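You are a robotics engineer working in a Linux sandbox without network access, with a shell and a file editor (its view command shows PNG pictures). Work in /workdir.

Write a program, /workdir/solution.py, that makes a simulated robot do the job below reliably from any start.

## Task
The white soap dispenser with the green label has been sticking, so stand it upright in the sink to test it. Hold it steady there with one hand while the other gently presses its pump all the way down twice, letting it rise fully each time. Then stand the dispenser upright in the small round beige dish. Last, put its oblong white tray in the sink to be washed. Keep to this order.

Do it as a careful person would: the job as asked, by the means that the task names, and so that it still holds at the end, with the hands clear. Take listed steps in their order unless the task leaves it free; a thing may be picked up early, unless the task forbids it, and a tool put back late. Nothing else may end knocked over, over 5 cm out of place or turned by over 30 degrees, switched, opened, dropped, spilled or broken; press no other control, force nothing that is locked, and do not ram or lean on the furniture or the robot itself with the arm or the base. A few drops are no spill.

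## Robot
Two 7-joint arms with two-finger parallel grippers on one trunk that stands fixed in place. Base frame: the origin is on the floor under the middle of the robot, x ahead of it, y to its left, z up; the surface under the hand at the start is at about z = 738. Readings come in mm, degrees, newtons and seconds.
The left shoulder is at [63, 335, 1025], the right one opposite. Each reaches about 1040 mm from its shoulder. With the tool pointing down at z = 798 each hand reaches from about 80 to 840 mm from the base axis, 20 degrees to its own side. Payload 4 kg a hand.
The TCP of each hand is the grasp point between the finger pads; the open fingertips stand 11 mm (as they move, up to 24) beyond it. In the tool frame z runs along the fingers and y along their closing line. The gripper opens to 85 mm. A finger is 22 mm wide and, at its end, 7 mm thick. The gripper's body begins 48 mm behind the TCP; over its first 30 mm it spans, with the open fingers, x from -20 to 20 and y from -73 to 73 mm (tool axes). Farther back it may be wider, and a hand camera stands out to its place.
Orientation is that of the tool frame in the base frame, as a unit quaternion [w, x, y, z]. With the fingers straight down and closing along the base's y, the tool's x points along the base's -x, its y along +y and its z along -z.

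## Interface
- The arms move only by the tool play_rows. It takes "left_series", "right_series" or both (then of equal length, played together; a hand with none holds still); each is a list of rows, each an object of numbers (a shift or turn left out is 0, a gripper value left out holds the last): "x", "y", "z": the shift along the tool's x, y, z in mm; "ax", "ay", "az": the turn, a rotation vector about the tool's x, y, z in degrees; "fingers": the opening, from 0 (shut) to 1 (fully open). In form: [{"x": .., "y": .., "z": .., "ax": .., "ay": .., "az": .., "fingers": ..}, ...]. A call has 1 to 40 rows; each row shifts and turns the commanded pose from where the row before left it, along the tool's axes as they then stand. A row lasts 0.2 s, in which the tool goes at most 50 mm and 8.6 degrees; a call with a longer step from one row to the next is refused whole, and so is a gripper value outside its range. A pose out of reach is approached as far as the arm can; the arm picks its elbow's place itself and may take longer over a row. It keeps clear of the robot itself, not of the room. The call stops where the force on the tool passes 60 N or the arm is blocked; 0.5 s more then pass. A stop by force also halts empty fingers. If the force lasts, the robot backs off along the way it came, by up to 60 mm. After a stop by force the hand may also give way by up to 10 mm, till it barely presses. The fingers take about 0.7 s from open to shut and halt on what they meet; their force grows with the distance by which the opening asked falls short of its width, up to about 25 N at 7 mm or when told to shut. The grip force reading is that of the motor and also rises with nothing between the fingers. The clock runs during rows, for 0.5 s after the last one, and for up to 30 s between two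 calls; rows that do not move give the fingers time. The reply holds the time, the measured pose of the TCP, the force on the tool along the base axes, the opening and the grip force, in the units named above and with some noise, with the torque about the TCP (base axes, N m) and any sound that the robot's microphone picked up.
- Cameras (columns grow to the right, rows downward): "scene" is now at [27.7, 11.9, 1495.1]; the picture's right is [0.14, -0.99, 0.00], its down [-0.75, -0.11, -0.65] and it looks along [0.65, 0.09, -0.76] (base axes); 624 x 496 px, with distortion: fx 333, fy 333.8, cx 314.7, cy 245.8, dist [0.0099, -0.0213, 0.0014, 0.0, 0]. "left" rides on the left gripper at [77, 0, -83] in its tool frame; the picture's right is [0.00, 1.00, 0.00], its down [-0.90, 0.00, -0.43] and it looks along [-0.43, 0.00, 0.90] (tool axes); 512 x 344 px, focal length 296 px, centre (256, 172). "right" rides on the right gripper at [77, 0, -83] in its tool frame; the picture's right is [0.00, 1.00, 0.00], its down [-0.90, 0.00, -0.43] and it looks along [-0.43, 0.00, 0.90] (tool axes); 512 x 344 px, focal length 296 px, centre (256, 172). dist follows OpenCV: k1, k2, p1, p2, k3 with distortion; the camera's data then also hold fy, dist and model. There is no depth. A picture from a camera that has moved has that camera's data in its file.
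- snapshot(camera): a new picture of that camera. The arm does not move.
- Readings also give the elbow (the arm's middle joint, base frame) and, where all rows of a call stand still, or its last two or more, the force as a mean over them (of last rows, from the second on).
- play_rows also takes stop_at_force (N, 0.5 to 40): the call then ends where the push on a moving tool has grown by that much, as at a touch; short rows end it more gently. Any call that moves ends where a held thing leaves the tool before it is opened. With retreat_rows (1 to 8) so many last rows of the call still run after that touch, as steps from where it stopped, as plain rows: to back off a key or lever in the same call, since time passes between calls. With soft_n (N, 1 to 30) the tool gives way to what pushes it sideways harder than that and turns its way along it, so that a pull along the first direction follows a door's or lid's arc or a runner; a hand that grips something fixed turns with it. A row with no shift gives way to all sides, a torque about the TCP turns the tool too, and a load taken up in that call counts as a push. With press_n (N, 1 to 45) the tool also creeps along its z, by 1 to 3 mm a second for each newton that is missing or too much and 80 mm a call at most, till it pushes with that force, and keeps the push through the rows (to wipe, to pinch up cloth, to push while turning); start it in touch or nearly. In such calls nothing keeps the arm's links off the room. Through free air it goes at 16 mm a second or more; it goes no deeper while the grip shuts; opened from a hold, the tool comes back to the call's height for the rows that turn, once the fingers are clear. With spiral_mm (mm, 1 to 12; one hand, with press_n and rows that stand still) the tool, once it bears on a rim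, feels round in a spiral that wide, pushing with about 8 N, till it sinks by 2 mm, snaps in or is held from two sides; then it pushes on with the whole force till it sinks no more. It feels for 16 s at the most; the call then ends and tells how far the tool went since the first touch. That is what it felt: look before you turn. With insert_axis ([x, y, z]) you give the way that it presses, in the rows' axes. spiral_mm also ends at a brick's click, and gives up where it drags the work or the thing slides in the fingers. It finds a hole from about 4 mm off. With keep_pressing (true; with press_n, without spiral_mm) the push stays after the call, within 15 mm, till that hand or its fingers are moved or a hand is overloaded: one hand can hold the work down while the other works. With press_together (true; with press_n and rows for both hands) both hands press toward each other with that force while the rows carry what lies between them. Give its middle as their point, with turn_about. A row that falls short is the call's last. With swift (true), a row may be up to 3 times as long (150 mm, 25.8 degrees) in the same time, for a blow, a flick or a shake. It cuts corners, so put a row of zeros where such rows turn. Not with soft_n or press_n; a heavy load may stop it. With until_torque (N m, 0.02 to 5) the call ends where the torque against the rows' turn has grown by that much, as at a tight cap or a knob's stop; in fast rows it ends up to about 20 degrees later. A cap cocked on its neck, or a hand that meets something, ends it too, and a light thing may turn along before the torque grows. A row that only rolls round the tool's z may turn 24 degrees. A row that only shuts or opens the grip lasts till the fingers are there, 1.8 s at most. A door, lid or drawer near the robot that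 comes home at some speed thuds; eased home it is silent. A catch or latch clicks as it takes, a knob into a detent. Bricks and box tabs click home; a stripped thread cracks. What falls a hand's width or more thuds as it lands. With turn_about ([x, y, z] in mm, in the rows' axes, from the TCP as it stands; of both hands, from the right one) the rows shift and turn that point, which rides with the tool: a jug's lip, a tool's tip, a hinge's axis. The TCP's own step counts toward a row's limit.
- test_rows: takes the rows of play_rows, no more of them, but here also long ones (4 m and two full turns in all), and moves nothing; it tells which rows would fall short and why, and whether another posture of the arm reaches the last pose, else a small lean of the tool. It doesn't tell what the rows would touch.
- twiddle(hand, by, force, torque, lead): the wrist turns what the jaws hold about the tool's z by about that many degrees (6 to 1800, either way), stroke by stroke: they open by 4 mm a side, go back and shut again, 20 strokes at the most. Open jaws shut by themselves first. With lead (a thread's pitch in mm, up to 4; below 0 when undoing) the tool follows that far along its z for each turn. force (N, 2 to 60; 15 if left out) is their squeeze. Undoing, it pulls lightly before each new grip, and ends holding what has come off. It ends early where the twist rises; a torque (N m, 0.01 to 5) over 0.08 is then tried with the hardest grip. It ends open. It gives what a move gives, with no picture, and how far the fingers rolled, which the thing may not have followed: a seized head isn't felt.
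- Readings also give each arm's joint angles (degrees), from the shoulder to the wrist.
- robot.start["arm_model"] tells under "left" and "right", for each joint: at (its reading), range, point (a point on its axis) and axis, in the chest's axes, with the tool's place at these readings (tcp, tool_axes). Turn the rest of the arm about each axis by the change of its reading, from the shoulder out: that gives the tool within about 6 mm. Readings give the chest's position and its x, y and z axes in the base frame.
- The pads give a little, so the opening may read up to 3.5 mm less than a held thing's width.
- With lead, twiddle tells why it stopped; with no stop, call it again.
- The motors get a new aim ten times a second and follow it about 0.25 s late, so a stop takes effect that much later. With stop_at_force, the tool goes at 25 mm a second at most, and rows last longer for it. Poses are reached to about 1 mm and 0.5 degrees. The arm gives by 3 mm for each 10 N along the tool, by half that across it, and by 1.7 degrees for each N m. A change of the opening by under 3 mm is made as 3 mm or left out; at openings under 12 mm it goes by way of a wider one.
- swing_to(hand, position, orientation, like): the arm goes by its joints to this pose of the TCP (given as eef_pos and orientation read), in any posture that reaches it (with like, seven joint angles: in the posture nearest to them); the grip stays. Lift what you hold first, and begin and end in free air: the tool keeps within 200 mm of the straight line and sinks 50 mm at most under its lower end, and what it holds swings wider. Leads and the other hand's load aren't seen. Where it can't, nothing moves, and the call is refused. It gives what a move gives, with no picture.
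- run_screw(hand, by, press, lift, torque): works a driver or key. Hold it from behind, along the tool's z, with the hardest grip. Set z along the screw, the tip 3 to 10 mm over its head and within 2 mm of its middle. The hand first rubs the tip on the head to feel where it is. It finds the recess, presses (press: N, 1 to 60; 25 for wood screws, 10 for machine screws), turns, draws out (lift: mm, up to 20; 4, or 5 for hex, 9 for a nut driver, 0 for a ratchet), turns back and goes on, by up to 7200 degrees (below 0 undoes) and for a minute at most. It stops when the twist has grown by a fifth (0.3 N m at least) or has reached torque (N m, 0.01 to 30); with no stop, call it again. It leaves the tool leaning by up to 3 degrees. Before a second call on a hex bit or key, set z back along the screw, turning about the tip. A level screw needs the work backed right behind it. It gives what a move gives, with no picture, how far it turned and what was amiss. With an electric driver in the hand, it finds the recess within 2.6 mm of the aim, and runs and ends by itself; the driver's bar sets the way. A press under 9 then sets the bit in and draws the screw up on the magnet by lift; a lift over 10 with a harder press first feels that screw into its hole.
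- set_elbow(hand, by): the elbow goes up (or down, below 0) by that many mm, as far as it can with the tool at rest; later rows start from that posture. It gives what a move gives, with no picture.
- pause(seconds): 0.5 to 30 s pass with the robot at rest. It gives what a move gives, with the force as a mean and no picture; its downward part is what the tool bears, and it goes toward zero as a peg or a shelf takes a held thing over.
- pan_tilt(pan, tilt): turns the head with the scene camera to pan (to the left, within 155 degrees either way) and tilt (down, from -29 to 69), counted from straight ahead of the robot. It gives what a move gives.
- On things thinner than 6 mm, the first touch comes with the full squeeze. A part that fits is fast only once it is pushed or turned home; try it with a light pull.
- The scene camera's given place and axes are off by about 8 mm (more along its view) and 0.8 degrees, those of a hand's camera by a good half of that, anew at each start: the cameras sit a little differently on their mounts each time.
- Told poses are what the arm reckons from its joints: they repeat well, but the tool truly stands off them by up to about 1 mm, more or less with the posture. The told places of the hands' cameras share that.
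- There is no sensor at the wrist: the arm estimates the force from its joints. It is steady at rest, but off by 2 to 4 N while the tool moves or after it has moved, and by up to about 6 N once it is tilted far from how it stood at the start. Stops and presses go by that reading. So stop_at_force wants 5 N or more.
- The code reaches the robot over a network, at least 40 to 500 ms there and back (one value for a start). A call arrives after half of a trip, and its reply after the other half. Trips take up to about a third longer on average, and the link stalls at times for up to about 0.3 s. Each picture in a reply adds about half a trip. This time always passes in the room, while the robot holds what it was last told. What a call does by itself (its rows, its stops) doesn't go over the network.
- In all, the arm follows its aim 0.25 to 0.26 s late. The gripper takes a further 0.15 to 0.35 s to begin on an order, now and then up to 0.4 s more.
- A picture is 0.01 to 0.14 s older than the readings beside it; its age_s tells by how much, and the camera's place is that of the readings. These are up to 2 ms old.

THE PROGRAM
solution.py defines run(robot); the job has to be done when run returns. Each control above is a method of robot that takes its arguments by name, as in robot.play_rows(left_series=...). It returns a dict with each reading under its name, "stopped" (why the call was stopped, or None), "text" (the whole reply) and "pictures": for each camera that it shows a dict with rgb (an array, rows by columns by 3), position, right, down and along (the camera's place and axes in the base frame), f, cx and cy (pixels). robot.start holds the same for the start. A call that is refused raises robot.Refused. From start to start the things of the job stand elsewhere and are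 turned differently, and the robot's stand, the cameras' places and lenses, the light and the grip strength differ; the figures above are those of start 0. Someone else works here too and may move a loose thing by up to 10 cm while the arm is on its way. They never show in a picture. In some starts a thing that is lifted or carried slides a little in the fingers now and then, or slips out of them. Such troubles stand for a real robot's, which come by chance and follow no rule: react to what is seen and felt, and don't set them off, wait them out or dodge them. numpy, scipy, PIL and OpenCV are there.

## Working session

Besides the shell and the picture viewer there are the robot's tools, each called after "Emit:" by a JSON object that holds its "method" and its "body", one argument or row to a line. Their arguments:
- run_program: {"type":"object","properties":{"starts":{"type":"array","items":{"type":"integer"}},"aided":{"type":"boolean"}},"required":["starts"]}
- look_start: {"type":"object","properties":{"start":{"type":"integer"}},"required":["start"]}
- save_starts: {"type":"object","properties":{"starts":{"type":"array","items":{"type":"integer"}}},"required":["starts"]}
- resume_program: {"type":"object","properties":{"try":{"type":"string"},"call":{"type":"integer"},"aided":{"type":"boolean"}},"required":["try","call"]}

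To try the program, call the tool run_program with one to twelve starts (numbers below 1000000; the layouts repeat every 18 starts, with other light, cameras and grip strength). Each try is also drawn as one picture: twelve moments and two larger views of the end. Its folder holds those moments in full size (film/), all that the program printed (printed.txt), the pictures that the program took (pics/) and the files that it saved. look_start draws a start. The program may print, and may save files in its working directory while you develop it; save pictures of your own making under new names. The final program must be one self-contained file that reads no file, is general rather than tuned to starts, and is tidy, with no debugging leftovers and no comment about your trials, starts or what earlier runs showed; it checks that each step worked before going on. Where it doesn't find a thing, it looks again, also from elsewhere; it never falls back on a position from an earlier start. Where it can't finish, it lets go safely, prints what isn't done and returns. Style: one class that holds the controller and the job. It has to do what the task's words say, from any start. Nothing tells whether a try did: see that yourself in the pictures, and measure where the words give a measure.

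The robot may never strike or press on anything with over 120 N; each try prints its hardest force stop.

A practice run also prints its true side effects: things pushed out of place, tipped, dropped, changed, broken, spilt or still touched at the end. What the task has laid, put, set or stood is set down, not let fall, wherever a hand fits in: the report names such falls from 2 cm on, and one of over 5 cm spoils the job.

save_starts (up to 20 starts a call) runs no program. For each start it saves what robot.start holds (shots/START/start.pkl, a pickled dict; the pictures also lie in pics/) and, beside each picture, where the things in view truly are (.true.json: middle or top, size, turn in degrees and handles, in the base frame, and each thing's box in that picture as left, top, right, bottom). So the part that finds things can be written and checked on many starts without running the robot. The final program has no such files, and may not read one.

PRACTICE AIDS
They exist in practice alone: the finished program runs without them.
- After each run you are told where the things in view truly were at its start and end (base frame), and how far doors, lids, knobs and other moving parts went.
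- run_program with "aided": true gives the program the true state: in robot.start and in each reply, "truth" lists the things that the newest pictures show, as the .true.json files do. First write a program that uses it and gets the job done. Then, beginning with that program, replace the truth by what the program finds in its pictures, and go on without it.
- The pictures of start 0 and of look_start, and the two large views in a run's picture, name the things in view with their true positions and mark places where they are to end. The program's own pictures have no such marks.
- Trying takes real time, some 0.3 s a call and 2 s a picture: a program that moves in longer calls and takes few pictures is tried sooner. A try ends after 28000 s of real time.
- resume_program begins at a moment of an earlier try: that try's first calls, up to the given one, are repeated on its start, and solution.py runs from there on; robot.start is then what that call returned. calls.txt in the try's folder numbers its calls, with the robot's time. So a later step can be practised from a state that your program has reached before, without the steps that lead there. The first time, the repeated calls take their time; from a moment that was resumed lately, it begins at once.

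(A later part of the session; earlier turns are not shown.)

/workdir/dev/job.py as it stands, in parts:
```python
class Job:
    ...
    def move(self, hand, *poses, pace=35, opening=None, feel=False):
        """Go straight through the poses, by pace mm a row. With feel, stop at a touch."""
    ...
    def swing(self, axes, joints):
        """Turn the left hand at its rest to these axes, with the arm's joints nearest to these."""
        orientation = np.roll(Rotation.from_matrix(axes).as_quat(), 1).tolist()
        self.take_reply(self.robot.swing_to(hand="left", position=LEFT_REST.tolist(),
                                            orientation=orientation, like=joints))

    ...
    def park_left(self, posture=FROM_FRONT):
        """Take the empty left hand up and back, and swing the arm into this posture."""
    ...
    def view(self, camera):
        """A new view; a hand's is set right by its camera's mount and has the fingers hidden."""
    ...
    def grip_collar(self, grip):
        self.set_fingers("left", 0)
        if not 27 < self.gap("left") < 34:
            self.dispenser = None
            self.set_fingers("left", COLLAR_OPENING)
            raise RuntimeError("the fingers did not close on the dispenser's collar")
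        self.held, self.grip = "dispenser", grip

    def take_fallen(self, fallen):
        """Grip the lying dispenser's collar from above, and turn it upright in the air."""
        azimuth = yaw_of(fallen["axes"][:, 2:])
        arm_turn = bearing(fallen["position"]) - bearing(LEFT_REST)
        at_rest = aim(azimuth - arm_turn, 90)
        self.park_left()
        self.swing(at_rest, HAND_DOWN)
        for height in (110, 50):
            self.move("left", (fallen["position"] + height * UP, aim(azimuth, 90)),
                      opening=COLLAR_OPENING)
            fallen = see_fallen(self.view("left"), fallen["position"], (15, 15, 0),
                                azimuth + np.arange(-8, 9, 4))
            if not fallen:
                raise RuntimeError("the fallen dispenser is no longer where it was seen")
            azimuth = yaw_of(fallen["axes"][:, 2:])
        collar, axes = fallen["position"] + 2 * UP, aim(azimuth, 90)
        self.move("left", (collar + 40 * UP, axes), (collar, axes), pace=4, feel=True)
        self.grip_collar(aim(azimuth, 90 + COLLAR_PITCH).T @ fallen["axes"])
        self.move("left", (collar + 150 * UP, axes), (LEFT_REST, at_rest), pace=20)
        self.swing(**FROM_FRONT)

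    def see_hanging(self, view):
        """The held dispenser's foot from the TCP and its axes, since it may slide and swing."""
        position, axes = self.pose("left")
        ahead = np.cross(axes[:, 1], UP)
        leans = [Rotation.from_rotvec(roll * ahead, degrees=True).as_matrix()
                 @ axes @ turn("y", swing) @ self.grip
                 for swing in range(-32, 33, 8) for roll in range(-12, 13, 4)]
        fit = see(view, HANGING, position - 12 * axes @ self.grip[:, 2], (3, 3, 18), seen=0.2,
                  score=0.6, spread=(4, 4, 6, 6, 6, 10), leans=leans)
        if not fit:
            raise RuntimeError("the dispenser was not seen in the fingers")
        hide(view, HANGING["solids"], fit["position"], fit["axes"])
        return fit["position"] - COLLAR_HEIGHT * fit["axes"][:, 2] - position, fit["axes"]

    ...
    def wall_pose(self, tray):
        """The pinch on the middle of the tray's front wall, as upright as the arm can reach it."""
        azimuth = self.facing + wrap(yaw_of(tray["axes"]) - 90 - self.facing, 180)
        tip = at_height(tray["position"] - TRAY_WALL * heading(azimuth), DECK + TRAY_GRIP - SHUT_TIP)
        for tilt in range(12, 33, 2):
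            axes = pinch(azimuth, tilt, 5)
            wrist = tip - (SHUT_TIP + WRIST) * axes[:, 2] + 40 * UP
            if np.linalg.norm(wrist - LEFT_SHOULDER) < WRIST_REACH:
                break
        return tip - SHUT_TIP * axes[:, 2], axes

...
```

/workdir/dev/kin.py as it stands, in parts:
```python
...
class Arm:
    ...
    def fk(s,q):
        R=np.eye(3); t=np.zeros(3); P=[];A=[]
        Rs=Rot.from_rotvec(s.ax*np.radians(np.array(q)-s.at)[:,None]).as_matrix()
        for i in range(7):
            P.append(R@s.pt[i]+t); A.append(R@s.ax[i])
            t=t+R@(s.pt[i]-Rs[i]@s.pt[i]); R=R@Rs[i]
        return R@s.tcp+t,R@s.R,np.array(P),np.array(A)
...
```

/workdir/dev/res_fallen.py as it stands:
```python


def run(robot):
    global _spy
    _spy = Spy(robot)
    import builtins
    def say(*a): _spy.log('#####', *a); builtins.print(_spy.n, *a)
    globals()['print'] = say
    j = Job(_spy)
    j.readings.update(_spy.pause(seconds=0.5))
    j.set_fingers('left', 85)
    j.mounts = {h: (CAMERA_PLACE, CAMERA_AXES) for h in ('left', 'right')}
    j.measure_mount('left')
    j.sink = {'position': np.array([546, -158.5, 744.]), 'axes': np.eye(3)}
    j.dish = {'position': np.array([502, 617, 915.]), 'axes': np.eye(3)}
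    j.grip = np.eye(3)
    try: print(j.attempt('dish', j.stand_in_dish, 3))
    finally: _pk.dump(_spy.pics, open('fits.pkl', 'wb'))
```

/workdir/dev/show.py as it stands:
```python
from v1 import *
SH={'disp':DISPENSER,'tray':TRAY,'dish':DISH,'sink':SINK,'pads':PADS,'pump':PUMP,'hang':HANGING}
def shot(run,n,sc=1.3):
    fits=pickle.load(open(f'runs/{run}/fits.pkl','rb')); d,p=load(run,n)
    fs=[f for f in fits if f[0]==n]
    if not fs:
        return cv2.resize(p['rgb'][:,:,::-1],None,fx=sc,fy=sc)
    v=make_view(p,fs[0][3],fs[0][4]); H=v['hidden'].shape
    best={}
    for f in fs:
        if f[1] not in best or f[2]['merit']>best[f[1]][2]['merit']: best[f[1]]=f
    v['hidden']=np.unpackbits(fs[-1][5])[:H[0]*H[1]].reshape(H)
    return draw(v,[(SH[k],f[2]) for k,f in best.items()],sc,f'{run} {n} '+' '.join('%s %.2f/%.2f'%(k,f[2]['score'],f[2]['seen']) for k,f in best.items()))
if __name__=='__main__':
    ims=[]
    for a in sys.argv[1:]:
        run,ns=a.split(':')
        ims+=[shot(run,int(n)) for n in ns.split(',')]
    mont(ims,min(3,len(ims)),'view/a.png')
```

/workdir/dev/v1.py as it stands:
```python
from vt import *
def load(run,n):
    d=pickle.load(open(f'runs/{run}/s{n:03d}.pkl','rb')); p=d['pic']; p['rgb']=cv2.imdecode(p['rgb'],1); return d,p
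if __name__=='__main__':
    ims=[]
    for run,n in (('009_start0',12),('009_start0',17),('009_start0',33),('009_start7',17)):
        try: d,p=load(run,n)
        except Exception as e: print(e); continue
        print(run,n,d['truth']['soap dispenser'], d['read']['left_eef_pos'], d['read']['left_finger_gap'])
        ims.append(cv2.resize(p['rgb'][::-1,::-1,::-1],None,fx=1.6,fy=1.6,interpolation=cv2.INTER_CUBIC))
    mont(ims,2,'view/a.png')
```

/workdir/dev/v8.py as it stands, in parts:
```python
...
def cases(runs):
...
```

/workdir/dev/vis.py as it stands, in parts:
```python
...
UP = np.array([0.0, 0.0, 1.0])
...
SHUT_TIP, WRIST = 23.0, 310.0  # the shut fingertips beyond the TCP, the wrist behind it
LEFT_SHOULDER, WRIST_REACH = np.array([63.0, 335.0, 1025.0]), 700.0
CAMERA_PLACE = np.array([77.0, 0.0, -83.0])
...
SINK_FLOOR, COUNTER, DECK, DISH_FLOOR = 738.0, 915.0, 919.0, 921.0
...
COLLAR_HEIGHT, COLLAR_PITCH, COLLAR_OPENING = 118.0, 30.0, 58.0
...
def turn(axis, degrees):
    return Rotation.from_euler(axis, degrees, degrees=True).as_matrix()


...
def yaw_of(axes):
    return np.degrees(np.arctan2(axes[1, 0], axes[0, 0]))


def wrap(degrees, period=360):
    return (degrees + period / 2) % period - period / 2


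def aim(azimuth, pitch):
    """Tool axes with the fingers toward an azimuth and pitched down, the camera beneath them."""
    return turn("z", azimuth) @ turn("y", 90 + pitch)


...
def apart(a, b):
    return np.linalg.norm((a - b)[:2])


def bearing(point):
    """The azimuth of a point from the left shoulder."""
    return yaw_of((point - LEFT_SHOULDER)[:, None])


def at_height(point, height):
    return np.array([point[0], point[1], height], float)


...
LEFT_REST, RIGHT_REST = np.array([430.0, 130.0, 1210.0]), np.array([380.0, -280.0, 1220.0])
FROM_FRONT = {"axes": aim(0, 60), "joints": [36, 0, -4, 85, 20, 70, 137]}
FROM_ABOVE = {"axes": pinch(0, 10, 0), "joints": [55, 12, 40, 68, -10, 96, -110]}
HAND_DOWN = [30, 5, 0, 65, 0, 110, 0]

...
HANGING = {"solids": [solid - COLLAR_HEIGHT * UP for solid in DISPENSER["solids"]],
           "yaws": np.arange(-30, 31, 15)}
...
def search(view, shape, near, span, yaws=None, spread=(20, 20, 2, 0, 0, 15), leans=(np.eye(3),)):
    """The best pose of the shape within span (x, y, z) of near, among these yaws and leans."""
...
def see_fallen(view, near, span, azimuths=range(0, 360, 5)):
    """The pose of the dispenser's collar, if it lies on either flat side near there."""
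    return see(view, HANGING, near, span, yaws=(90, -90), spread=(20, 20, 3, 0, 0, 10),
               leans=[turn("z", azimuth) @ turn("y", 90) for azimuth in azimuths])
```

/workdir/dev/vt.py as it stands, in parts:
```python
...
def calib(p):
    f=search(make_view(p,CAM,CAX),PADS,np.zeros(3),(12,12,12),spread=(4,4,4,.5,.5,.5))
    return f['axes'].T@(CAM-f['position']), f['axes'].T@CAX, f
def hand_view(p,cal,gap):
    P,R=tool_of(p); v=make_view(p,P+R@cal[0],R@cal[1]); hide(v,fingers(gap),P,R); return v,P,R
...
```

View /workdir/runs/023_start42/film.png

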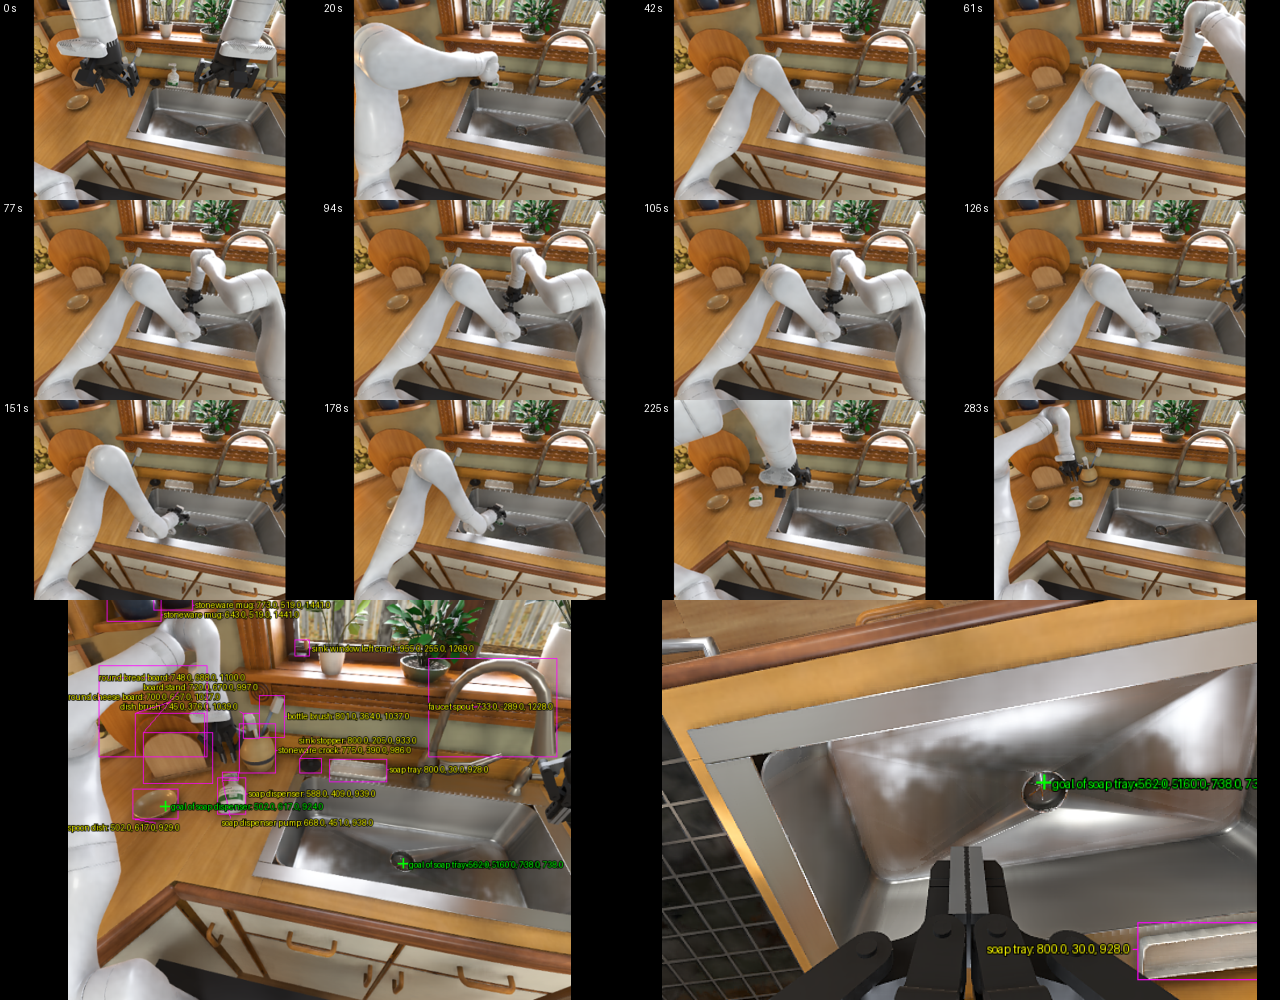

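```bash
cd /workdir; cat dev/kin.py; grep -n "" runs/022_start42/log.txt | sed -n '/^[0-9]*:88 /,/^[0-9]*:108 /p' | cut -c1-220; cat runs/022_start42/printed.txt | head; ls runs
```

```text
import pickle,numpy as np
from scipy.spatial.transform import Rotation as Rot
from lib0 import aim
S=pickle.load(open('/workdir/shots/0/start.pkl','rb'))
class Arm:
    def __init__(s,h):
        m=S['arm_model'][h]; s.at=np.array(m['at']); s.rng=np.array(m['range']); s.pt=np.array(m['point'])+S['chest position']; s.ax=np.array(m['axis']); s.ax/=np.linalg.norm(s.ax,axis=1)[:,None]
        s.tcp=np.array(m['tcp'])+S['chest position']; s.R=np.array(m['tool_axes']).T
    def fk(s,q):
        R=np.eye(3); t=np.zeros(3); P=[];A=[]
        Rs=Rot.from_rotvec(s.ax*np.radians(np.array(q)-s.at)[:,None]).as_matrix()
        for i in range(7):
            P.append(R@s.pt[i]+t); A.append(R@s.ax[i])
            t=t+R@(s.pt[i]-Rs[i]@s.pt[i]); R=R@Rs[i]
        return R@s.tcp+t,R@s.R,np.array(P),np.array(A)
    def ik(s,p,R,q,n=60):
        q=np.array(q,float)
        for _ in range(n):
            p0,R0,P,A=s.fk(q)
            e=np.r_[p-p0,300*Rot.from_matrix(R@R0.T).as_rotvec()]
            if np.linalg.norm(e)<.3: return q
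            J=np.vstack([np.cross(A,p0-P).T,300*A.T])
            d=np.degrees(J.T@np.linalg.solve(J@J.T+100*np.eye(6),e)); d*=min(1,20/abs(d).max())
            q=np.clip(q+d,s.rng[:,0],s.rng[:,1])
        return None
    def all(s,p,R,n=150,seed=0):
        g=np.random.default_rng(seed); out=[]
        for _ in range(n):
            q=s.ik(np.array(p,float),R,g.uniform(s.rng[:,0],s.rng[:,1]))
            if q is not None: out.append(q)
        return out
if __name__=='__main__':
    np.set_printoptions(precision=0,suppress=True,linewidth=200)
    L=Arm('left')
    print(L.fk([18.6, 40.4, -60.4, 69.4, 34.6, 88.2, 107.0])[0], L.fk([-107.5, 55.6, -130.1, 119.4, 52.3, 79.3, 150.3])[0])
    def rep(name,arm,p,R):
        qs=arm.all(p,R); print('==',name,len(qs))
        qs=[q for q in qs if q[1]>-20]
        qs.sort(key=lambda q:-arm.fk(q)[2][3][2])
        for q in qs[:6]: print('  ',q,arm.fk(q)[2][3],arm.fk(q)[2][5])
    for top in (False,True):
        rep(f'pick top={top}',L,[750,75,1042],aim(0,30,top))
        rep(f'pick2 top={top}',L,[790,-89,1042],aim(-10,30,top))
        rep(f'sink top={top}',L,[560,-60,858],aim(-45,30,top))
        rep(f'sink2 top={top}',L,[590,-40,858],aim(-20,30,top))
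107:88 play l 10 158.1 [431.5, 130.2, 1209.7] F [-0.4, 1.3, 1.4] gap 58.3 q [28, -2, -14, 86, 20, 74, 137]  
108:89 swin l 0 160.1 [430.4, 130.1, 1209.8] F [0.1, 1.8, 1.5] gap 58.3 q [28, -2, -14, 86, 20, 74, 136]  
109:90 play l 9 162.8 [545.4, 41.1, 1060.2] F [-0.4, -1.0, 1.1] gap 58.3 q [26, 30, -14, 66, 13, 77, 140]  
110:91 snap left
111:   SEE disp 91 [619.5, -1.7, 739.3] tilt 0 yaw 65 score 0.88 seen 1.00 ERR [-0.5, 0.3, 1.3] yaw -1 tilt 0
112:92 play l 8 168.6 [518.4, 45.2, 958.2] F [-1.9, 0.3, -2.1] gap 58.3 q [21, 26, -22, 136, 153, 44, 21]  
113:93 snap left
114:   SEE disp 93 [621.6, -2.8, 738.8] tilt 0 yaw 73 score 0.86 seen 0.68 ERR [1.6, -0.8, 0.8] yaw 7 tilt 0
115:94 play l 4 171.3 [568.1, 22.8, 910.9] F [-4.1, 1.7, -1.2] gap 58.3 q [21, 38, -21, 128, 157, 48, 21]  
116:95 snap left
117:   SEE disp 95 [621.3, -2.8, 739.2] tilt 0 yaw 63 score 0.89 seen 0.70 ERR [1.3, -0.8, 1.2] yaw -3 tilt 0
118:96 play l 2 173.4 [586.4, 13.7, 879.5] F [-0.9, 0.7, -1.5] gap 58.3 q [21, 44, -20, 125, 159, 52, 20]  
119:97 snap left
120:   SEE disp 97 [619.9, -2.2, 739.7] tilt 0 yaw 67 score 0.88 seen 0.74 ERR [-0.1, -0.2, 1.7] yaw 1 tilt 0
121:98 play l 5 176.4 [619.4, -2.0, 856.8] F [-2.5, 1.1, -2.4] gap 58.3 q [21, 49, -20, 118, 160, 50, 22]  
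122:99 play l 1 178.1 [619.3, -2.1, 857.9] F [-2.1, 0.8, -2.4] gap 30.4 q [21, 48, -19, 118, 160, 49, 22]  
123:100 play l 6 180.2 [619.1, -1.8, 907.7] F [-2.9, 0.0, -7.8] gap 30.4 q [21, 41, -20, 118, 156, 42, 24]  
124:101 snap left
125:   SEE hang 101 [619.2, -1.5, 905.0] tilt 1 yaw 72 score 0.82 seen 0.34 ERR [-0.9, 1.0, 1.1] yaw 4 tilt 0 slid 3
126:102 play l 33 188.4 [524.5, 405.4, 1100.1] F [0.2, -0.8, -0.3] gap 0.0 q [49, 2, 37, 114, 52, 46, 94]  29 (left hand): the held thing left the tool; the comma 
127:##### Trying to stand the dispenser in the dish: the dispenser slipped out of the fingers.
128:103 play l 1 190.3 [524.5, 405.3, 1100.1] F [0.2, -0.9, -0.5] gap 58.3 q [49, 2, 37, 114, 52, 46, 94]  
129:104 play l 6 192.4 [479.5, 365.2, 1155.5] F [-0.2, 2.2, -1.7] gap 58.3 q [55, -6, 28, 110, 52, 65, 92]  
130:105 play l 9 195.2 [431.3, 130.2, 1210.6] F [1.0, 1.8, 0.1] gap 58.3 q [65, -3, 21, 87, 22, 74, 134]  
131:106 swin l 0 197.8 [430.3, 130.1, 1210.1] F [0.7, 1.4, 0.1] gap 58.3 q [40, -2, -2, 86, 20, 74, 136]  
132:107 play l 13 201.3 [439.3, 475.6, 1153.2] F [-0.1, -0.2, 0.0] gap 58.3 q [18, 2, 14, 95, 34, 77, 97]  
133:108 snap left
85 Trying to stand the dispenser in the dish: the dispenser is not standing where it was set down.
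102 Trying to stand the dispenser in the dish: the dispenser slipped out of the fingers.
116 Trying to stand the dispenser in the dish: the dispenser was not seen standing anywhere.
130 Trying to stand the dispenser in the dish: the dispenser was not seen standing anywhere.
142 Trying to stand the dispenser in the dish: the dispenser was not seen standing anywhere.
156 Trying to stand the dispenser in the dish: the dispenser was not seen standing anywhere.
157 Not done: stand the dispenser in the dish; put the tray in the sink; take the left hand clear.
002_start0
003_start0
004_start0
005_start0
006_start8
007_start0
007_start1
007_start10
007_start11
007_start12
007_start2
007_start3
007_start4
007_start5
007_start6
007_start7
007_start9
008_start0
008_start7
009_start0
009_start7
010_start0
011_start0
011_start7
012_start1
012_start2
012_start4
012_start6
012_start7
012_start8
015_start10
015_start11
015_start12
015_start13
015_start14
015_start15
015_start16
015_start17
015_start20
015_start3
015_start5
015_start9
016_start13
016_start14
016_start5
016_start9
017_start36
017_start37
017_start38
017_start39
017_start40
017_start41
017_start42
017_start43
017_start44
017_start45
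017_start46
017_start47
018_start37
019_start37
020_start37
020_start40
020_start42
020_start43
020_start44
020_start9
021_start9
022_start42
022_start43
022_start44
022_start9
023_start42
```

```bash
cd /workdir; cat > /tmp/k.py <<'E'
import sys; sys.path.insert(0,'dev')
from kin import *
np.set_printoptions(precision=0,suppress=True,linewidth=200)
L=Arm('left')
for q in ([-30, 51, -69, 48, 47, 103, 145],[-21, 49, -65, 28, 49, 116, 154],[34, 13, 8, 62, 14, 107, 87],[18, 2, 14, 95, 34, 77, 97]):
    p,R,P,A=L.fk(q); print(p,'elbow',P[3],'wrist',P[5])
E
python3 /tmp/k.py
cat > solution.py <<'E'
import numpy as np
from PIL import Image
def run(robot):
    for pan,tilt in ((45,10),(80,15),(10,10)):
        robot.pan_tilt(pan=pan,tilt=tilt)
        robot.snapshot(camera='scene')
E
```

```text
[ 625.  411. 1057.] elbow [ 335.  500. 1294.] wrist [ 629.  415. 1366.]
[ 626.  411. 1135.] elbow [ 350.  451. 1305.] wrist [ 629.  411. 1445.]
[ 435.  217. 1218.] elbow [ 142.  281. 1435.] wrist [ 411.  139. 1516.]
[ 439.  470. 1152.] elbow [  77.  330. 1445.] wrist [ 388.  302. 1407.]
```

Emit:
{"method": "resume_program", "body": {
  "try": "022_start42",
  "call": 104,
  "aided": true
}}

```text
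start 42: the program ran to its end; ended at 200 s after 6 calls; force stops 0; side effects: sink soap tipped; picture: runs/024_start42/film.png
truly, at the start (base frame, mm): soap dispenser middle [800.0, 75.0, 991.0], turned -90.0 degrees; kitchen sink top [562.0, -160.0, 738.0], turned 0.0 degrees; soap dispenser pump middle [800.0, 85.0, 1081.0], slid to -0.0 (shut 0.0, open 13.0); spoon dish middle [502.0, 617.0, 929.0], turned -103.0 degrees; soap tray middle [800.0, 30.0, 928.0], turned 0.0 degrees; faucet spout middle [733.0, -289.0, 1228.0], turned to 60.0 degrees (shut 0.0, open 60.0)
truly, at the end (base frame, mm): soap dispenser middle [588.0, 409.0, 939.0], turned -68.0 degrees; kitchen sink top [562.0, -160.0, 738.0], turned 0.0 degrees; soap dispenser pump middle [668.0, 451.0, 938.0], slid to -0.0 (shut 0.0, open 13.0); spoon dish middle [502.0, 617.0, 929.0], turned -103.0 degrees; soap tray middle [800.0, 30.0, 928.0], turned 0.0 degrees; dish brush middle [745.0, 376.0, 1039.0], turned -135.0 degrees; bottle brush middle [801.0, 364.0, 1037.0], turned 41.0 degrees; stoneware crock middle [775.0, 390.0, 986.0], turned 0.0 degrees; faucet spout middle [733.0, -289.0, 1228.0], turned to 60.0 degrees (shut 0.0, open 60.0); stoneware mug middle [643.0, 519.0, 1441.0], turned -8.0 degrees; round cheese board middle [700.0, 657.0, 1027.0], turned -58.0 degrees; round bread board middle [748.0, 688.0, 1100.0], turned -58.0 degrees; sink stopper middle [800.0, 205.0, 933.0], turned 0.0 degrees; stoneware mug middle [773.0, 519.0, 1441.0], turned -8.0 degrees; board stand middle [720.0, 670.0, 997.0], turned -58.0 degrees
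truly, parts that move: soap dispenser pump slides from 0 (shut) to 13 (open) mm: -0 at the start, -0 to -0 on the way, -0 at the end; faucet spout turns from 0 (shut) to 60 (open) degrees: 60 at the start, 60 to 60 on the way, 60 at the end
```

```bash
cd /workdir; ls runs/024_start42/pics; python3 - <<'E'
from PIL import Image
import glob
fs=sorted(glob.glob('runs/024_start42/pics/*scene.png'))[-3:]
ims=[Image.open(f) for f in fs]
W=Image.new('RGB',(624*2,496*2))
for i,im in enumerate(ims): W.paste(im,(624*(i%2),496*(i//2)))
W.save('view/a.png'); print(fs)
E
```

```text
135_scene.json
135_scene.png
137_scene.json
137_scene.png
139_scene.json
139_scene.png
['runs/024_start42/pics/135_scene.png', 'runs/024_start42/pics/137_scene.png', 'runs/024_start42/pics/139_scene.png']
```

View /workdir/view/a.png

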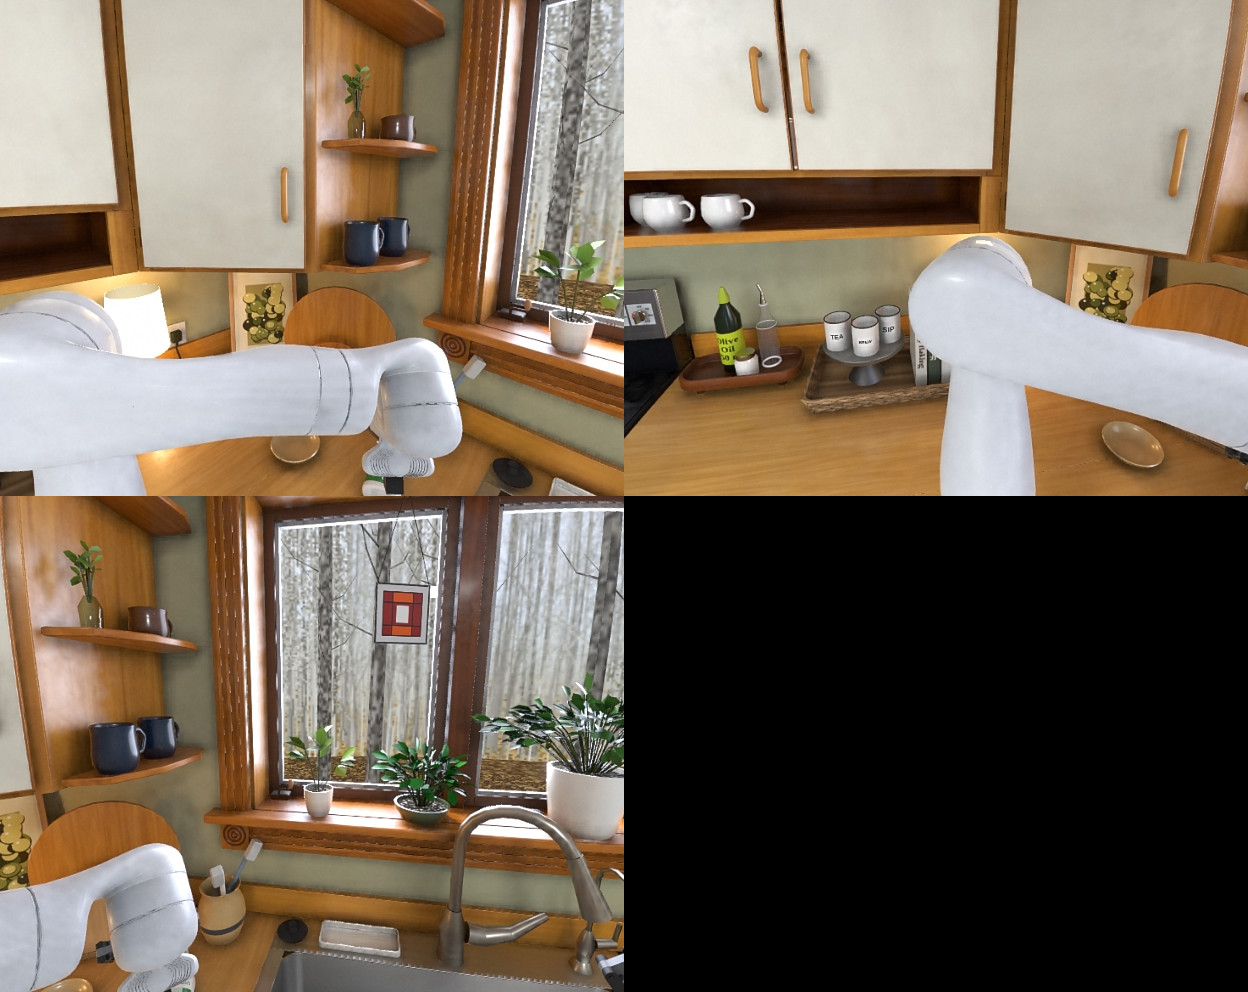

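```bash
cd /workdir; python3 - <<'E'
s=open('dev/job.py').read()
a=s.index('    def take_fallen(self, fallen):'); b=s.index('    def see_hanging(self, view):')
s=s[:a]+'''    def take_fallen(self, fallen):
        """Grip the lying dispenser's collar from above, and turn it upright in the air.

        Over the counter the hand comes and goes at a slant, to keep the wrist below the cabinets.
        """
        collar, azimuth = fallen["position"], yaw_of(fallen["axes"][:, 2:])
        across = azimuth - bearing(collar)
        at_rest, axes = (turn("z", bearing(point)) @ turn("y", -12) @ aim(across, 90)
                         for point in (LEFT_REST, collar))
        if not in_reach(collar, axes):
            raise RuntimeError("the dispenser has fallen out of reach")
        slant = (LEFT_REST - collar) / apart(LEFT_REST, collar) * (collar[2] > COUNTER)
        way = [(LEFT_REST, at_rest), (at_height(collar + 200 * slant, 1050), axes),
               (at_height(collar + 100 * slant, 990), axes), (collar + 50 * UP, axes)]
        self.park_left()
        self.swing(at_rest, HAND_DOWN + [wrap(180 - across)])
        self.move("left", *way, pace=20, opening=COLLAR_OPENING)
        try:
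            fallen = see_fallen(self.view("left"), collar, (15, 15, 0), azimuth + np.arange(-8, 9, 4))
            if not fallen:
                raise RuntimeError("the fallen dispenser is no longer where it was seen")
            collar = fallen["position"] + 3 * UP
            self.move("left", (collar + 40 * UP, axes), (collar, axes), pace=4, feel=True)
            self.grip_collar(aim(azimuth, 90 + COLLAR_PITCH).T @ fallen["axes"])
        finally:
            self.move("left", *reversed(way), pace=15)
        self.swing(**FROM_FRONT)

'''+s[b:]
s=s.replace('''            wrist = tip - (SHUT_TIP + WRIST) * axes[:, 2] + 40 * UP
            if np.linalg.norm(wrist - LEFT_SHOULDER) < WRIST_REACH:
''','''            if in_reach(tip - SHUT_TIP * axes[:, 2] + 40 * UP, axes, margin=30):
''')
open('dev/job.py','w').write(s)
v=open('dev/vis.py').read()
v=v.replace('np.array([63.0, 335.0, 1025.0]), 700.0','np.array([63.0, 335.0, 1025.0]), 730.0')
v=v.replace('''def at_height(point, height):''','''def in_reach(position, axes, margin=0):
    return np.linalg.norm(position - WRIST * axes[:, 2] - LEFT_SHOULDER) < WRIST_REACH - margin


def at_height(point, height):''')
v=v.replace('HAND_DOWN = [30, 5, 0, 65, 0, 110, 0]','HAND_DOWN = [30, 5, 0, 70, 0, 95]  # without the last joint, which only rolls the hand')
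open('dev/vis.py','w').write(v)
E
cat dev/vis.py dev/job.py dev/dbg.py dev/res_fallen.py > solution.py
```

```text
(no output)
```

Emit:
{"method": "resume_program", "body": {
  "try": "022_start42",
  "call": 104,
  "aided": true
}}

```text
start 42: the program ran to its end; ended at 338 s after 46 calls; force stops 0; side effects: none; picture: runs/025_start42/film.png
truly, at the start (base frame, mm): soap dispenser middle [800.0, 75.0, 991.0], turned -90.0 degrees; kitchen sink top [562.0, -160.0, 738.0], turned 0.0 degrees; soap dispenser pump middle [800.0, 85.0, 1081.0], slid to -0.0 (shut 0.0, open 13.0); spoon dish middle [502.0, 617.0, 929.0], turned -103.0 degrees; soap tray middle [800.0, 30.0, 928.0], turned 0.0 degrees; faucet spout middle [733.0, -289.0, 1228.0], turned to 60.0 degrees (shut 0.0, open 60.0)
truly, at the end (base frame, mm): soap dispenser middle [501.0, 618.0, 989.0], turned -13.0 degrees; kitchen sink top [562.0, -160.0, 738.0], turned 0.0 degrees; soap dispenser pump middle [491.0, 620.0, 1079.0], slid to -0.0 (shut 0.0, open 13.0); spoon dish middle [502.0, 617.0, 929.0], turned -103.0 degrees; soap tray middle [800.0, 30.0, 928.0], turned 0.0 degrees; round cheese board middle [700.0, 657.0, 1027.0], turned -58.0 degrees; dish brush middle [745.0, 376.0, 1039.0], turned -135.0 degrees; round bread board middle [748.0, 688.0, 1100.0], turned -58.0 degrees; stoneware mug middle [643.0, 519.0, 1441.0], turned -8.0 degrees; board stand middle [720.0, 670.0, 997.0], turned -58.0 degrees; faucet spout middle [733.0, -289.0, 1228.0], turned to 60.0 degrees (shut 0.0, open 60.0); stoneware crock middle [775.0, 390.0, 986.0], turned 0.0 degrees; bottle brush middle [801.0, 364.0, 1037.0], turned 41.0 degrees; stoneware mug middle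 [773.0, 519.0, 1441.0], turned -8.0 degrees
truly, parts that move: soap dispenser pump slides from 0 (shut) to 13 (open) mm: -0 at the start, -0 to -0 on the way, -0 at the end; faucet spout turns from 0 (shut) to 60 (open) degrees: 60 at the start, 60 to 60 on the way, 60 at the end; sink window left crank turns from 0 (shut) to 720 (open) degrees: 0 at the start, 0 to 0 on the way, 0 at the end; faucet lever turns from 0 (shut) to 45 (open) degrees: 0 at the start, 0 to 0 on the way, 0 at the end; left tip-out tray turns from 0 (shut) to 40 (open) degrees: -0 at the start, -0 to -0 on the way, -0 at the end
15 Trying to dish: the dispenser slipped out of the fingers.
32 Trying to dish: the dispenser was not seen in the fingers.
46 True
```

```bash
cd /workdir; cat runs/025_start42/log.txt | cut -c1-220
```

```text
1 paus l 0 193.8 [479.7, 365.5, 1154.9] F [-0.2, 2.1, -1.7] gap 58.3 q [55, -6, 28, 110, 52, 65, 92]  
2 play l 1 195.4 [479.7, 365.5, 1155.0] F [-0.1, 2.2, -1.6] gap 85.1 q [55, -6, 28, 110, 52, 65, 92]  
3 snap left
   SEE pads 3 [-2.8, 0.5, -4.2] tilt 0 yaw 0 score 0.94 seen 0.87 
4 play l 9 199.1 [430.2, 129.7, 1211.9] F [0.4, -0.4, -0.8] gap 85.1 q [66, -3, 21, 87, 22, 75, 134]  
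5 swin l 0 201.7 [430.1, 130.1, 1209.8] F [-0.8, -1.4, -1.4] gap 85.1 q [42, -2, 0, 86, 20, 74, 135]  
6 play l 12 205.0 [436.2, 211.1, 1220.8] F [1.7, -0.6, 1.6] gap 85.1 q [34, 13, 8, 61, 14, 107, 87]  
7 snap left
   SEE disp 7 [709.6, 614.7, 916.9] tilt 0 yaw -99 score 0.52 seen 0.90 ERR [121.6, 205.7, 4.9] yaw 149 tilt 90
   SEE hang 7 [635.0, 427.4, 941.1] tilt 90 yaw 112 score 0.94 seen 1.00 ERR [0.6, -0.2, 2.1] yaw -0 tilt 90 slid -265
8 play l 11 224.6 [429.8, 130.2, 1209.5] F [0.1, 2.8, 0.3] gap 85.1 q [39, -3, -3, 87, 20, 74, 136]  
9 swin l 0 226.0 [429.9, 130.1, 1209.5] F [0.2, 2.9, 0.4] gap 85.1 q [39, -3, -3, 87, 20, 74, 136]  
10 swin l 0 228.8 [430.5, 130.5, 1210.0] F [0.6, 0.5, 1.4] gap 85.1 q [30, 7, 3, 70, 0, 91, 169]  
11 play l 25 234.7 [635.1, 426.4, 990.1] F [0.3, 1.1, 0.9] gap 58.3 q [-7, 31, 5, 76, -4, 62, 171]  
12 snap left
   SEE hang 12 [634.1, 427.8, 941.7] tilt 90 yaw 112 score 0.84 seen 0.50 ERR [-0.3, 0.1, 2.7] yaw -0 tilt 90 slid 0
13 play l 13 239.2 [634.7, 428.0, 944.5] F [2.3, 1.3, 1.6] gap 58.3 q [-12, 34, -3, 80, 2, 54, 167]  
14 play l 1 241.4 [634.7, 428.0, 944.4] F [2.3, 1.7, 2.5] gap 30.4 q [-12, 33, -3, 81, 2, 54, 167]  
15 play l 35 244.4 [582.1, 350.1, 990.1] F [1.0, 1.2, 1.0] gap 0.0 q [-4, 24, -4, 88, 4, 56, 156]  11 (left hand): the held thing left the tool; the comma 
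##### Trying to dish: the dispenser slipped out of the fingers.
16 play l 1 246.0 [582.2, 350.2, 990.3] F [0.6, 0.9, 1.8] gap 18.0 q [-4, 24, -4, 88, 4, 56, 157]  
17 play l 6 248.0 [565.8, 347.0, 1068.9] F [1.0, 2.2, 0.1] gap 18.0 q [-5, 18, -5, 81, 4, 69, 157]  
18 play l 10 251.0 [429.7, 129.6, 1208.5] F [-0.9, -0.9, -1.8] gap 18.0 q [18, -2, -24, 86, 19, 73, 137]  
19 swin l 0 252.8 [429.7, 129.7, 1209.5] F [-0.2, -0.9, -2.0] gap 18.0 q [32, -2, -10, 86, 20, 74, 136]  
20 play l 12 256.1 [436.2, 212.2, 1220.1] F [0.9, 0.8, 0.8] gap 18.0 q [29, 13, 1, 61, 15, 108, 86]  
21 snap left
   SEE disp 21 [565.3, 356.2, 916.8] tilt 0 yaw 20 score 0.47 seen 0.78 ERR [-4.7, -11.8, 4.8] yaw -89 tilt 90
   SEE hang 21 [617.3, 384.7, 941.3] tilt 90 yaw 109 score 0.94 seen 1.00 ERR [0.1, 0.2, 2.3] yaw 0 tilt 90 slid -228
22 play l 11 272.3 [429.4, 129.6, 1211.0] F [1.2, 1.9, -1.4] gap 18.0 q [34, -2, -9, 86, 20, 74, 136]  
23 swin l 0 273.4 [430.0, 129.6, 1209.8] F [-0.4, 1.6, 0.1] gap 18.0 q [33, -2, -8, 86, 20, 74, 136]  
24 swin l 0 276.1 [429.8, 129.8, 1210.1] F [-1.0, 3.0, 0.9] gap 18.0 q [26, 7, -3, 70, 0, 91, 166]  
25 play l 23 281.6 [619.0, 385.0, 990.9] F [-1.4, -0.4, -0.4] gap 58.0 q [0, 28, 9, 81, -6, 59, 171]  
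26 snap left
   SEE hang 26 [616.6, 385.1, 941.6] tilt 90 yaw 110 score 0.84 seen 0.49 ERR [-0.5, 0.4, 2.6] yaw 1 tilt 90 slid 2
27 play l 13 286.1 [616.2, 385.3, 944.2] F [2.7, 1.3, 2.5] gap 58.0 q [-6, 31, -1, 86, 0, 52, 166]  
28 play l 1 288.3 [616.2, 385.0, 944.5] F [2.7, 1.1, 2.8] gap 30.4 q [-6, 30, -1, 86, 0, 52, 166]  
29 play l 33 295.8 [430.7, 131.1, 1210.9] F [1.6, 1.8, -2.7] gap 30.4 q [16, 7, -15, 70, 2, 91, 165]  
30 swin l 0 298.4 [429.5, 130.1, 1209.8] F [-1.8, 1.6, -4.5] gap 30.4 q [22, -2, -20, 86, 19, 74, 137]  
31 play l 24 304.3 [632.4, -58.5, 911.8] F [-1.0, 0.1, -4.0] gap 30.4 q [25, 44, -22, 109, 145, 40, 33]  
32 snap left
   SEE hang 32 [638.0, -61.0, 893.7] tilt 34 yaw 57 score 0.47 seen 0.60 ERR [21.8, -21.5, -6.9] yaw -9 tilt 2 slid 18
##### Trying to dish: the dispenser was not seen in the fingers.
33 play l 35 313.6 [522.9, 473.6, 1098.1] F [-0.4, -0.9, 0.4] gap 30.4 q [20, 5, 17, 109, 48, 48, 97]  
34 snap left
   SEE hang 34 [524.3, 476.3, 1094.3] tilt 15 yaw 136 score 0.86 seen 0.36 ERR [-0.3, -0.3, 1.0] yaw -9 tilt 14 slid 3
   SEE dish 34 [501.6, 617.2, 915.2] tilt 0 yaw 0 score 0.91 seen 0.59 ERR [-0.4, 0.2, 0.2] yaw -77 tilt 0
35 play l 8 317.6 [501.1, 617.2, 1100.0] F [1.3, 0.1, -2.8] gap 30.4 q [18, 14, 29, 112, 70, 48, 70]  
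36 snap left
   SEE hang 36 [502.8, 622.0, 1097.2] tilt 1 yaw 169 score 0.90 seen 0.35 ERR [0.3, -1.2, 1.2] yaw 3 tilt 1 slid 3
37 play l 1 320.5 [501.8, 612.4, 1100.7] F [1.3, 2.0, -3.5] gap 30.4 q [18, 14, 28, 111, 69, 49, 70]  
38 play l 23 325.6 [501.4, 613.2, 1043.8] F [-0.3, 2.8, -0.4] gap 30.4 q [18, 20, 29, 117, 77, 44, 56]  21 (left hand): the force on the tool changed by as muc 
39 snap left
   SEE hang 39 [502.8, 617.6, 1040.9] tilt 1 yaw 167 score 0.88 seen 0.35 ERR [0.2, -0.9, 0.9] yaw 1 tilt 1 slid 3
   SEE dish 39 [502.8, 617.4, 914.8] tilt 0 yaw 0 score 0.97 seen 0.13 ERR [0.8, 0.4, -0.2] yaw -77 tilt 0
40 play l 1 328.8 [501.4, 613.1, 1043.9] F [-0.4, 2.3, -0.1] gap 41.6 q [18, 20, 29, 117, 77, 44, 56]  
41 play l 1 329.9 [501.9, 613.0, 1039.3] F [-0.8, 2.1, 1.4] gap 41.6 q [18, 21, 29, 117, 78, 43, 55]  
42 play l 1 331.4 [501.9, 612.9, 1038.9] F [-0.6, 2.1, 1.5] gap 58.9 q [18, 21, 29, 117, 78, 43, 55]  
43 play l 5 333.3 [489.1, 576.1, 1061.3] F [0.3, 2.0, -0.9] gap 58.9 q [23, 16, 27, 118, 73, 50, 58]  
44 snap left
   SEE disp 44 [501.2, 618.0, 922.9] tilt 0 yaw 165 score 0.88 seen 0.76 ERR [0.2, 0.0, 1.9] yaw -2 tilt 0
45 play l 8 336.9 [466.6, 513.3, 1140.7] F [0.7, 1.7, 1.4] gap 58.9 q [21, 5, 23, 98, 39, 68, 98]  
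46 snap left
   SEE disp 46 [501.1, 617.5, 923.0] tilt 0 yaw 167 score 0.92 seen 1.00 ERR [0.1, -0.5, 2.0] yaw -0 tilt 0
   SEE dish 46 [502.0, 616.5, 915.0] tilt 0 yaw 0 score 0.93 seen 0.72 ERR [-0.0, -0.5, 0.0] yaw -77 tilt 0
##### True
```

```bash
cd /workdir; python3 dev/show.py 025_start42:12,32,34; cat dev/v8.py | head -40
```

```text
from v1 import *
import os
def cases(runs):
    for run in runs:
        if not os.path.exists(f'runs/{run}/fits.pkl'): continue
        fits=pickle.load(open(f'runs/{run}/fits.pkl','rb')); cal=calib(load(run,1)[1]); grip=None
        for fn in sorted(glob.glob(f'runs/{run}/s*.pkl')):
            n=int(fn[-7:-4]); d,p=load(run,n)
            if d['cam']!='left': continue
            gap=d['read']['left_finger_gap']; P,R=tool_of(p)
            fs=[f for f in fits if f[0]==n and f[1]=='disp']
            if gap>50 and fs: grip=R.T@fs[-1][2]['axes']
            elif 27<gap<34: yield run,n,d,p,cal,grip
def hanging(v,P,R,grip):
    ahead=np.cross(R[:,1],UP)
    leans=[Rotation.from_rotvec(roll*ahead,degrees=True).as_matrix()@R@turn('y',swing)@grip for swing in (0,8,16,24) for roll in range(-12,13,4)]
    return search(v,HANGING,P-12*(R@grip)[:,2],(3,3,18),leans=leans,spread=(4,4,6,6,6,10))
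if __name__=='__main__':
    runs=[r for r in sorted(os.listdir('runs')) if r[:3] in sys.argv[1:]]
    for run,n,d,p,cal,grip in cases(runs):
        v,P,R=hand_view(p,cal,d['read']['left_finger_gap']); t=d['truth']['soap dispenser']; t0=time.time()
        f=hanging(v,P,R,grip); c=f['position']+(68-118)*f['axes'][:,2]
        print(run,n,'err',c-t['centre'],'tilt %.0f/%d'%(np.degrees(np.arccos(f['axes'][2,2])),t['tilt']),'dyaw %.0f'%wrap(yaw_of(f['axes'])-t['yaw']-180),'slid %.0f'%((P-f['position'])@f['axes'][:,2]),'%.2f/%.2f'%(f['score'],f['seen']),'%.1fs'%(time.time()-t0))
```

View /workdir/view/a.png

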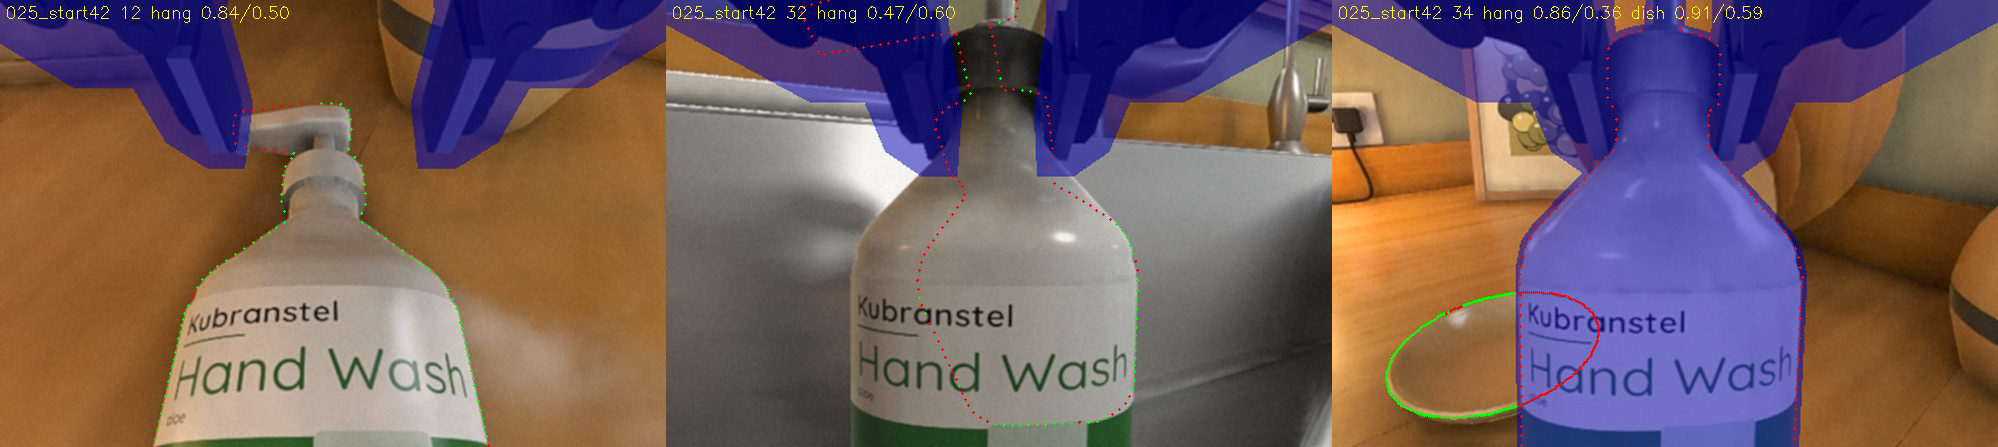

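```bash
cd /workdir; cat > dev/v11.py <<'E'
from v8 import *
from multiprocessing import Pool
def hang2(v,P,R,grip):
    ahead=np.cross(R[:,1],UP); out=[]
    for swings in ((-32,-24,-16),(-8,0,8),(16,24,32,40)):
        leans=[Rotation.from_rotvec(roll*ahead,degrees=True).as_matrix()@R@turn('y',swing)@grip for swing in swings for roll in range(-12,13,4)]
        out.append(search(v,HANGING,P-12*(R@grip)[:,2],(3,3,18),leans=leans,spread=(4,4,6,6,6,10)))
    return out
def one(c):
    run,n,d,p,cal,grip=c
    v,P,R=hand_view(p,cal,d['read']['left_finger_gap']); t=d['truth']['soap dispenser']; t0=time.time()
    fs=hang2(v,P,R,grip); f=max(fs,key=lambda f:f['score']*(f['seen']>0.2)); c=f['position']+(68-118)*f['axes'][:,2]
    return '%s %d err %.1f tilt %.0f/%d slid %.0f  '%(run,n,np.linalg.norm(c-t['centre']),np.degrees(np.arccos(f['axes'][2,2])),t['tilt'],(P-f['position'])@f['axes'][:,2])+' '.join('%.2f/%.2f'%(g['score'],g['seen']) for g in fs)+' %.1fs'%(time.time()-t0), np.linalg.norm(c-t['centre']), f['score']
if __name__=='__main__':
    runs=[r for r in sorted(os.listdir('runs')) if r[:3] in sys.argv[1:]]
    cs=list(cases(runs))
    d,p=load('025_start42',32); cs.append(('025',32,d,p,calib(load('025_start42',3)[1]),aim(0,30).T@turn('z',90)))
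    with Pool(os.cpu_count()) as P: res=P.map(one,cs)
    print(len(res),'median err',np.median([r[1] for r in res]))
    for r in res:
        if r[1]>3.5 or r[2]<0.72 or r[0].startswith('025'): print(r[0])
E
nproc; timeout 570 python3 dev/v11.py 016 017 020 022
```

```text
2
155 median err 1.4595141104550318
020_start37 29 err 4.4 tilt 2/0 slid -1  0.58/0.54 0.88/0.40 0.68/0.42 1.5s
020_start37 31 err 5.1 tilt 1/1 slid -1  0.52/0.62 0.91/0.40 0.66/0.42 1.2s
020_start37 88 err 4.9 tilt 2/0 slid -1  0.54/0.55 0.88/0.39 0.67/0.40 1.0s
025 32 err 1.8 tilt 3/2 slid 3  0.51/0.56 0.88/0.35 0.50/0.37 1.3s/workdir/dev/v11.py:13: RuntimeWarning: invalid value encountered in arccos
  return '%s %d err %.1f tilt %.0f/%d slid %.0f  '%(run,n,np.linalg.norm(c-t['centre']),np.degrees(np.arccos(f['axes'][2,2])),t['tilt'],(P-f['position'])@f['axes'][:,2])+' '.join('%.2f/%.2f'%(g['score'],g['seen']) for g in fs)+' %.1fs'%(time.time()-t0), np.linalg.norm(c-t['centre']), f['score']
/workdir/dev/v11.py:13: RuntimeWarning: invalid value encountered in arccos
  return '%s %d err %.1f tilt %.0f/%d slid %.0f  '%(run,n,np.linalg.norm(c-t['centre']),np.degrees(np.arccos(f['axes'][2,2])),t['tilt'],(P-f['position'])@f['axes'][:,2])+' '.join('%.2f/%.2f'%(g['score'],g['seen']) for g in fs)+' %.1fs'%(time.time()-t0), np.linalg.norm(c-t['centre']), f['score']
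```

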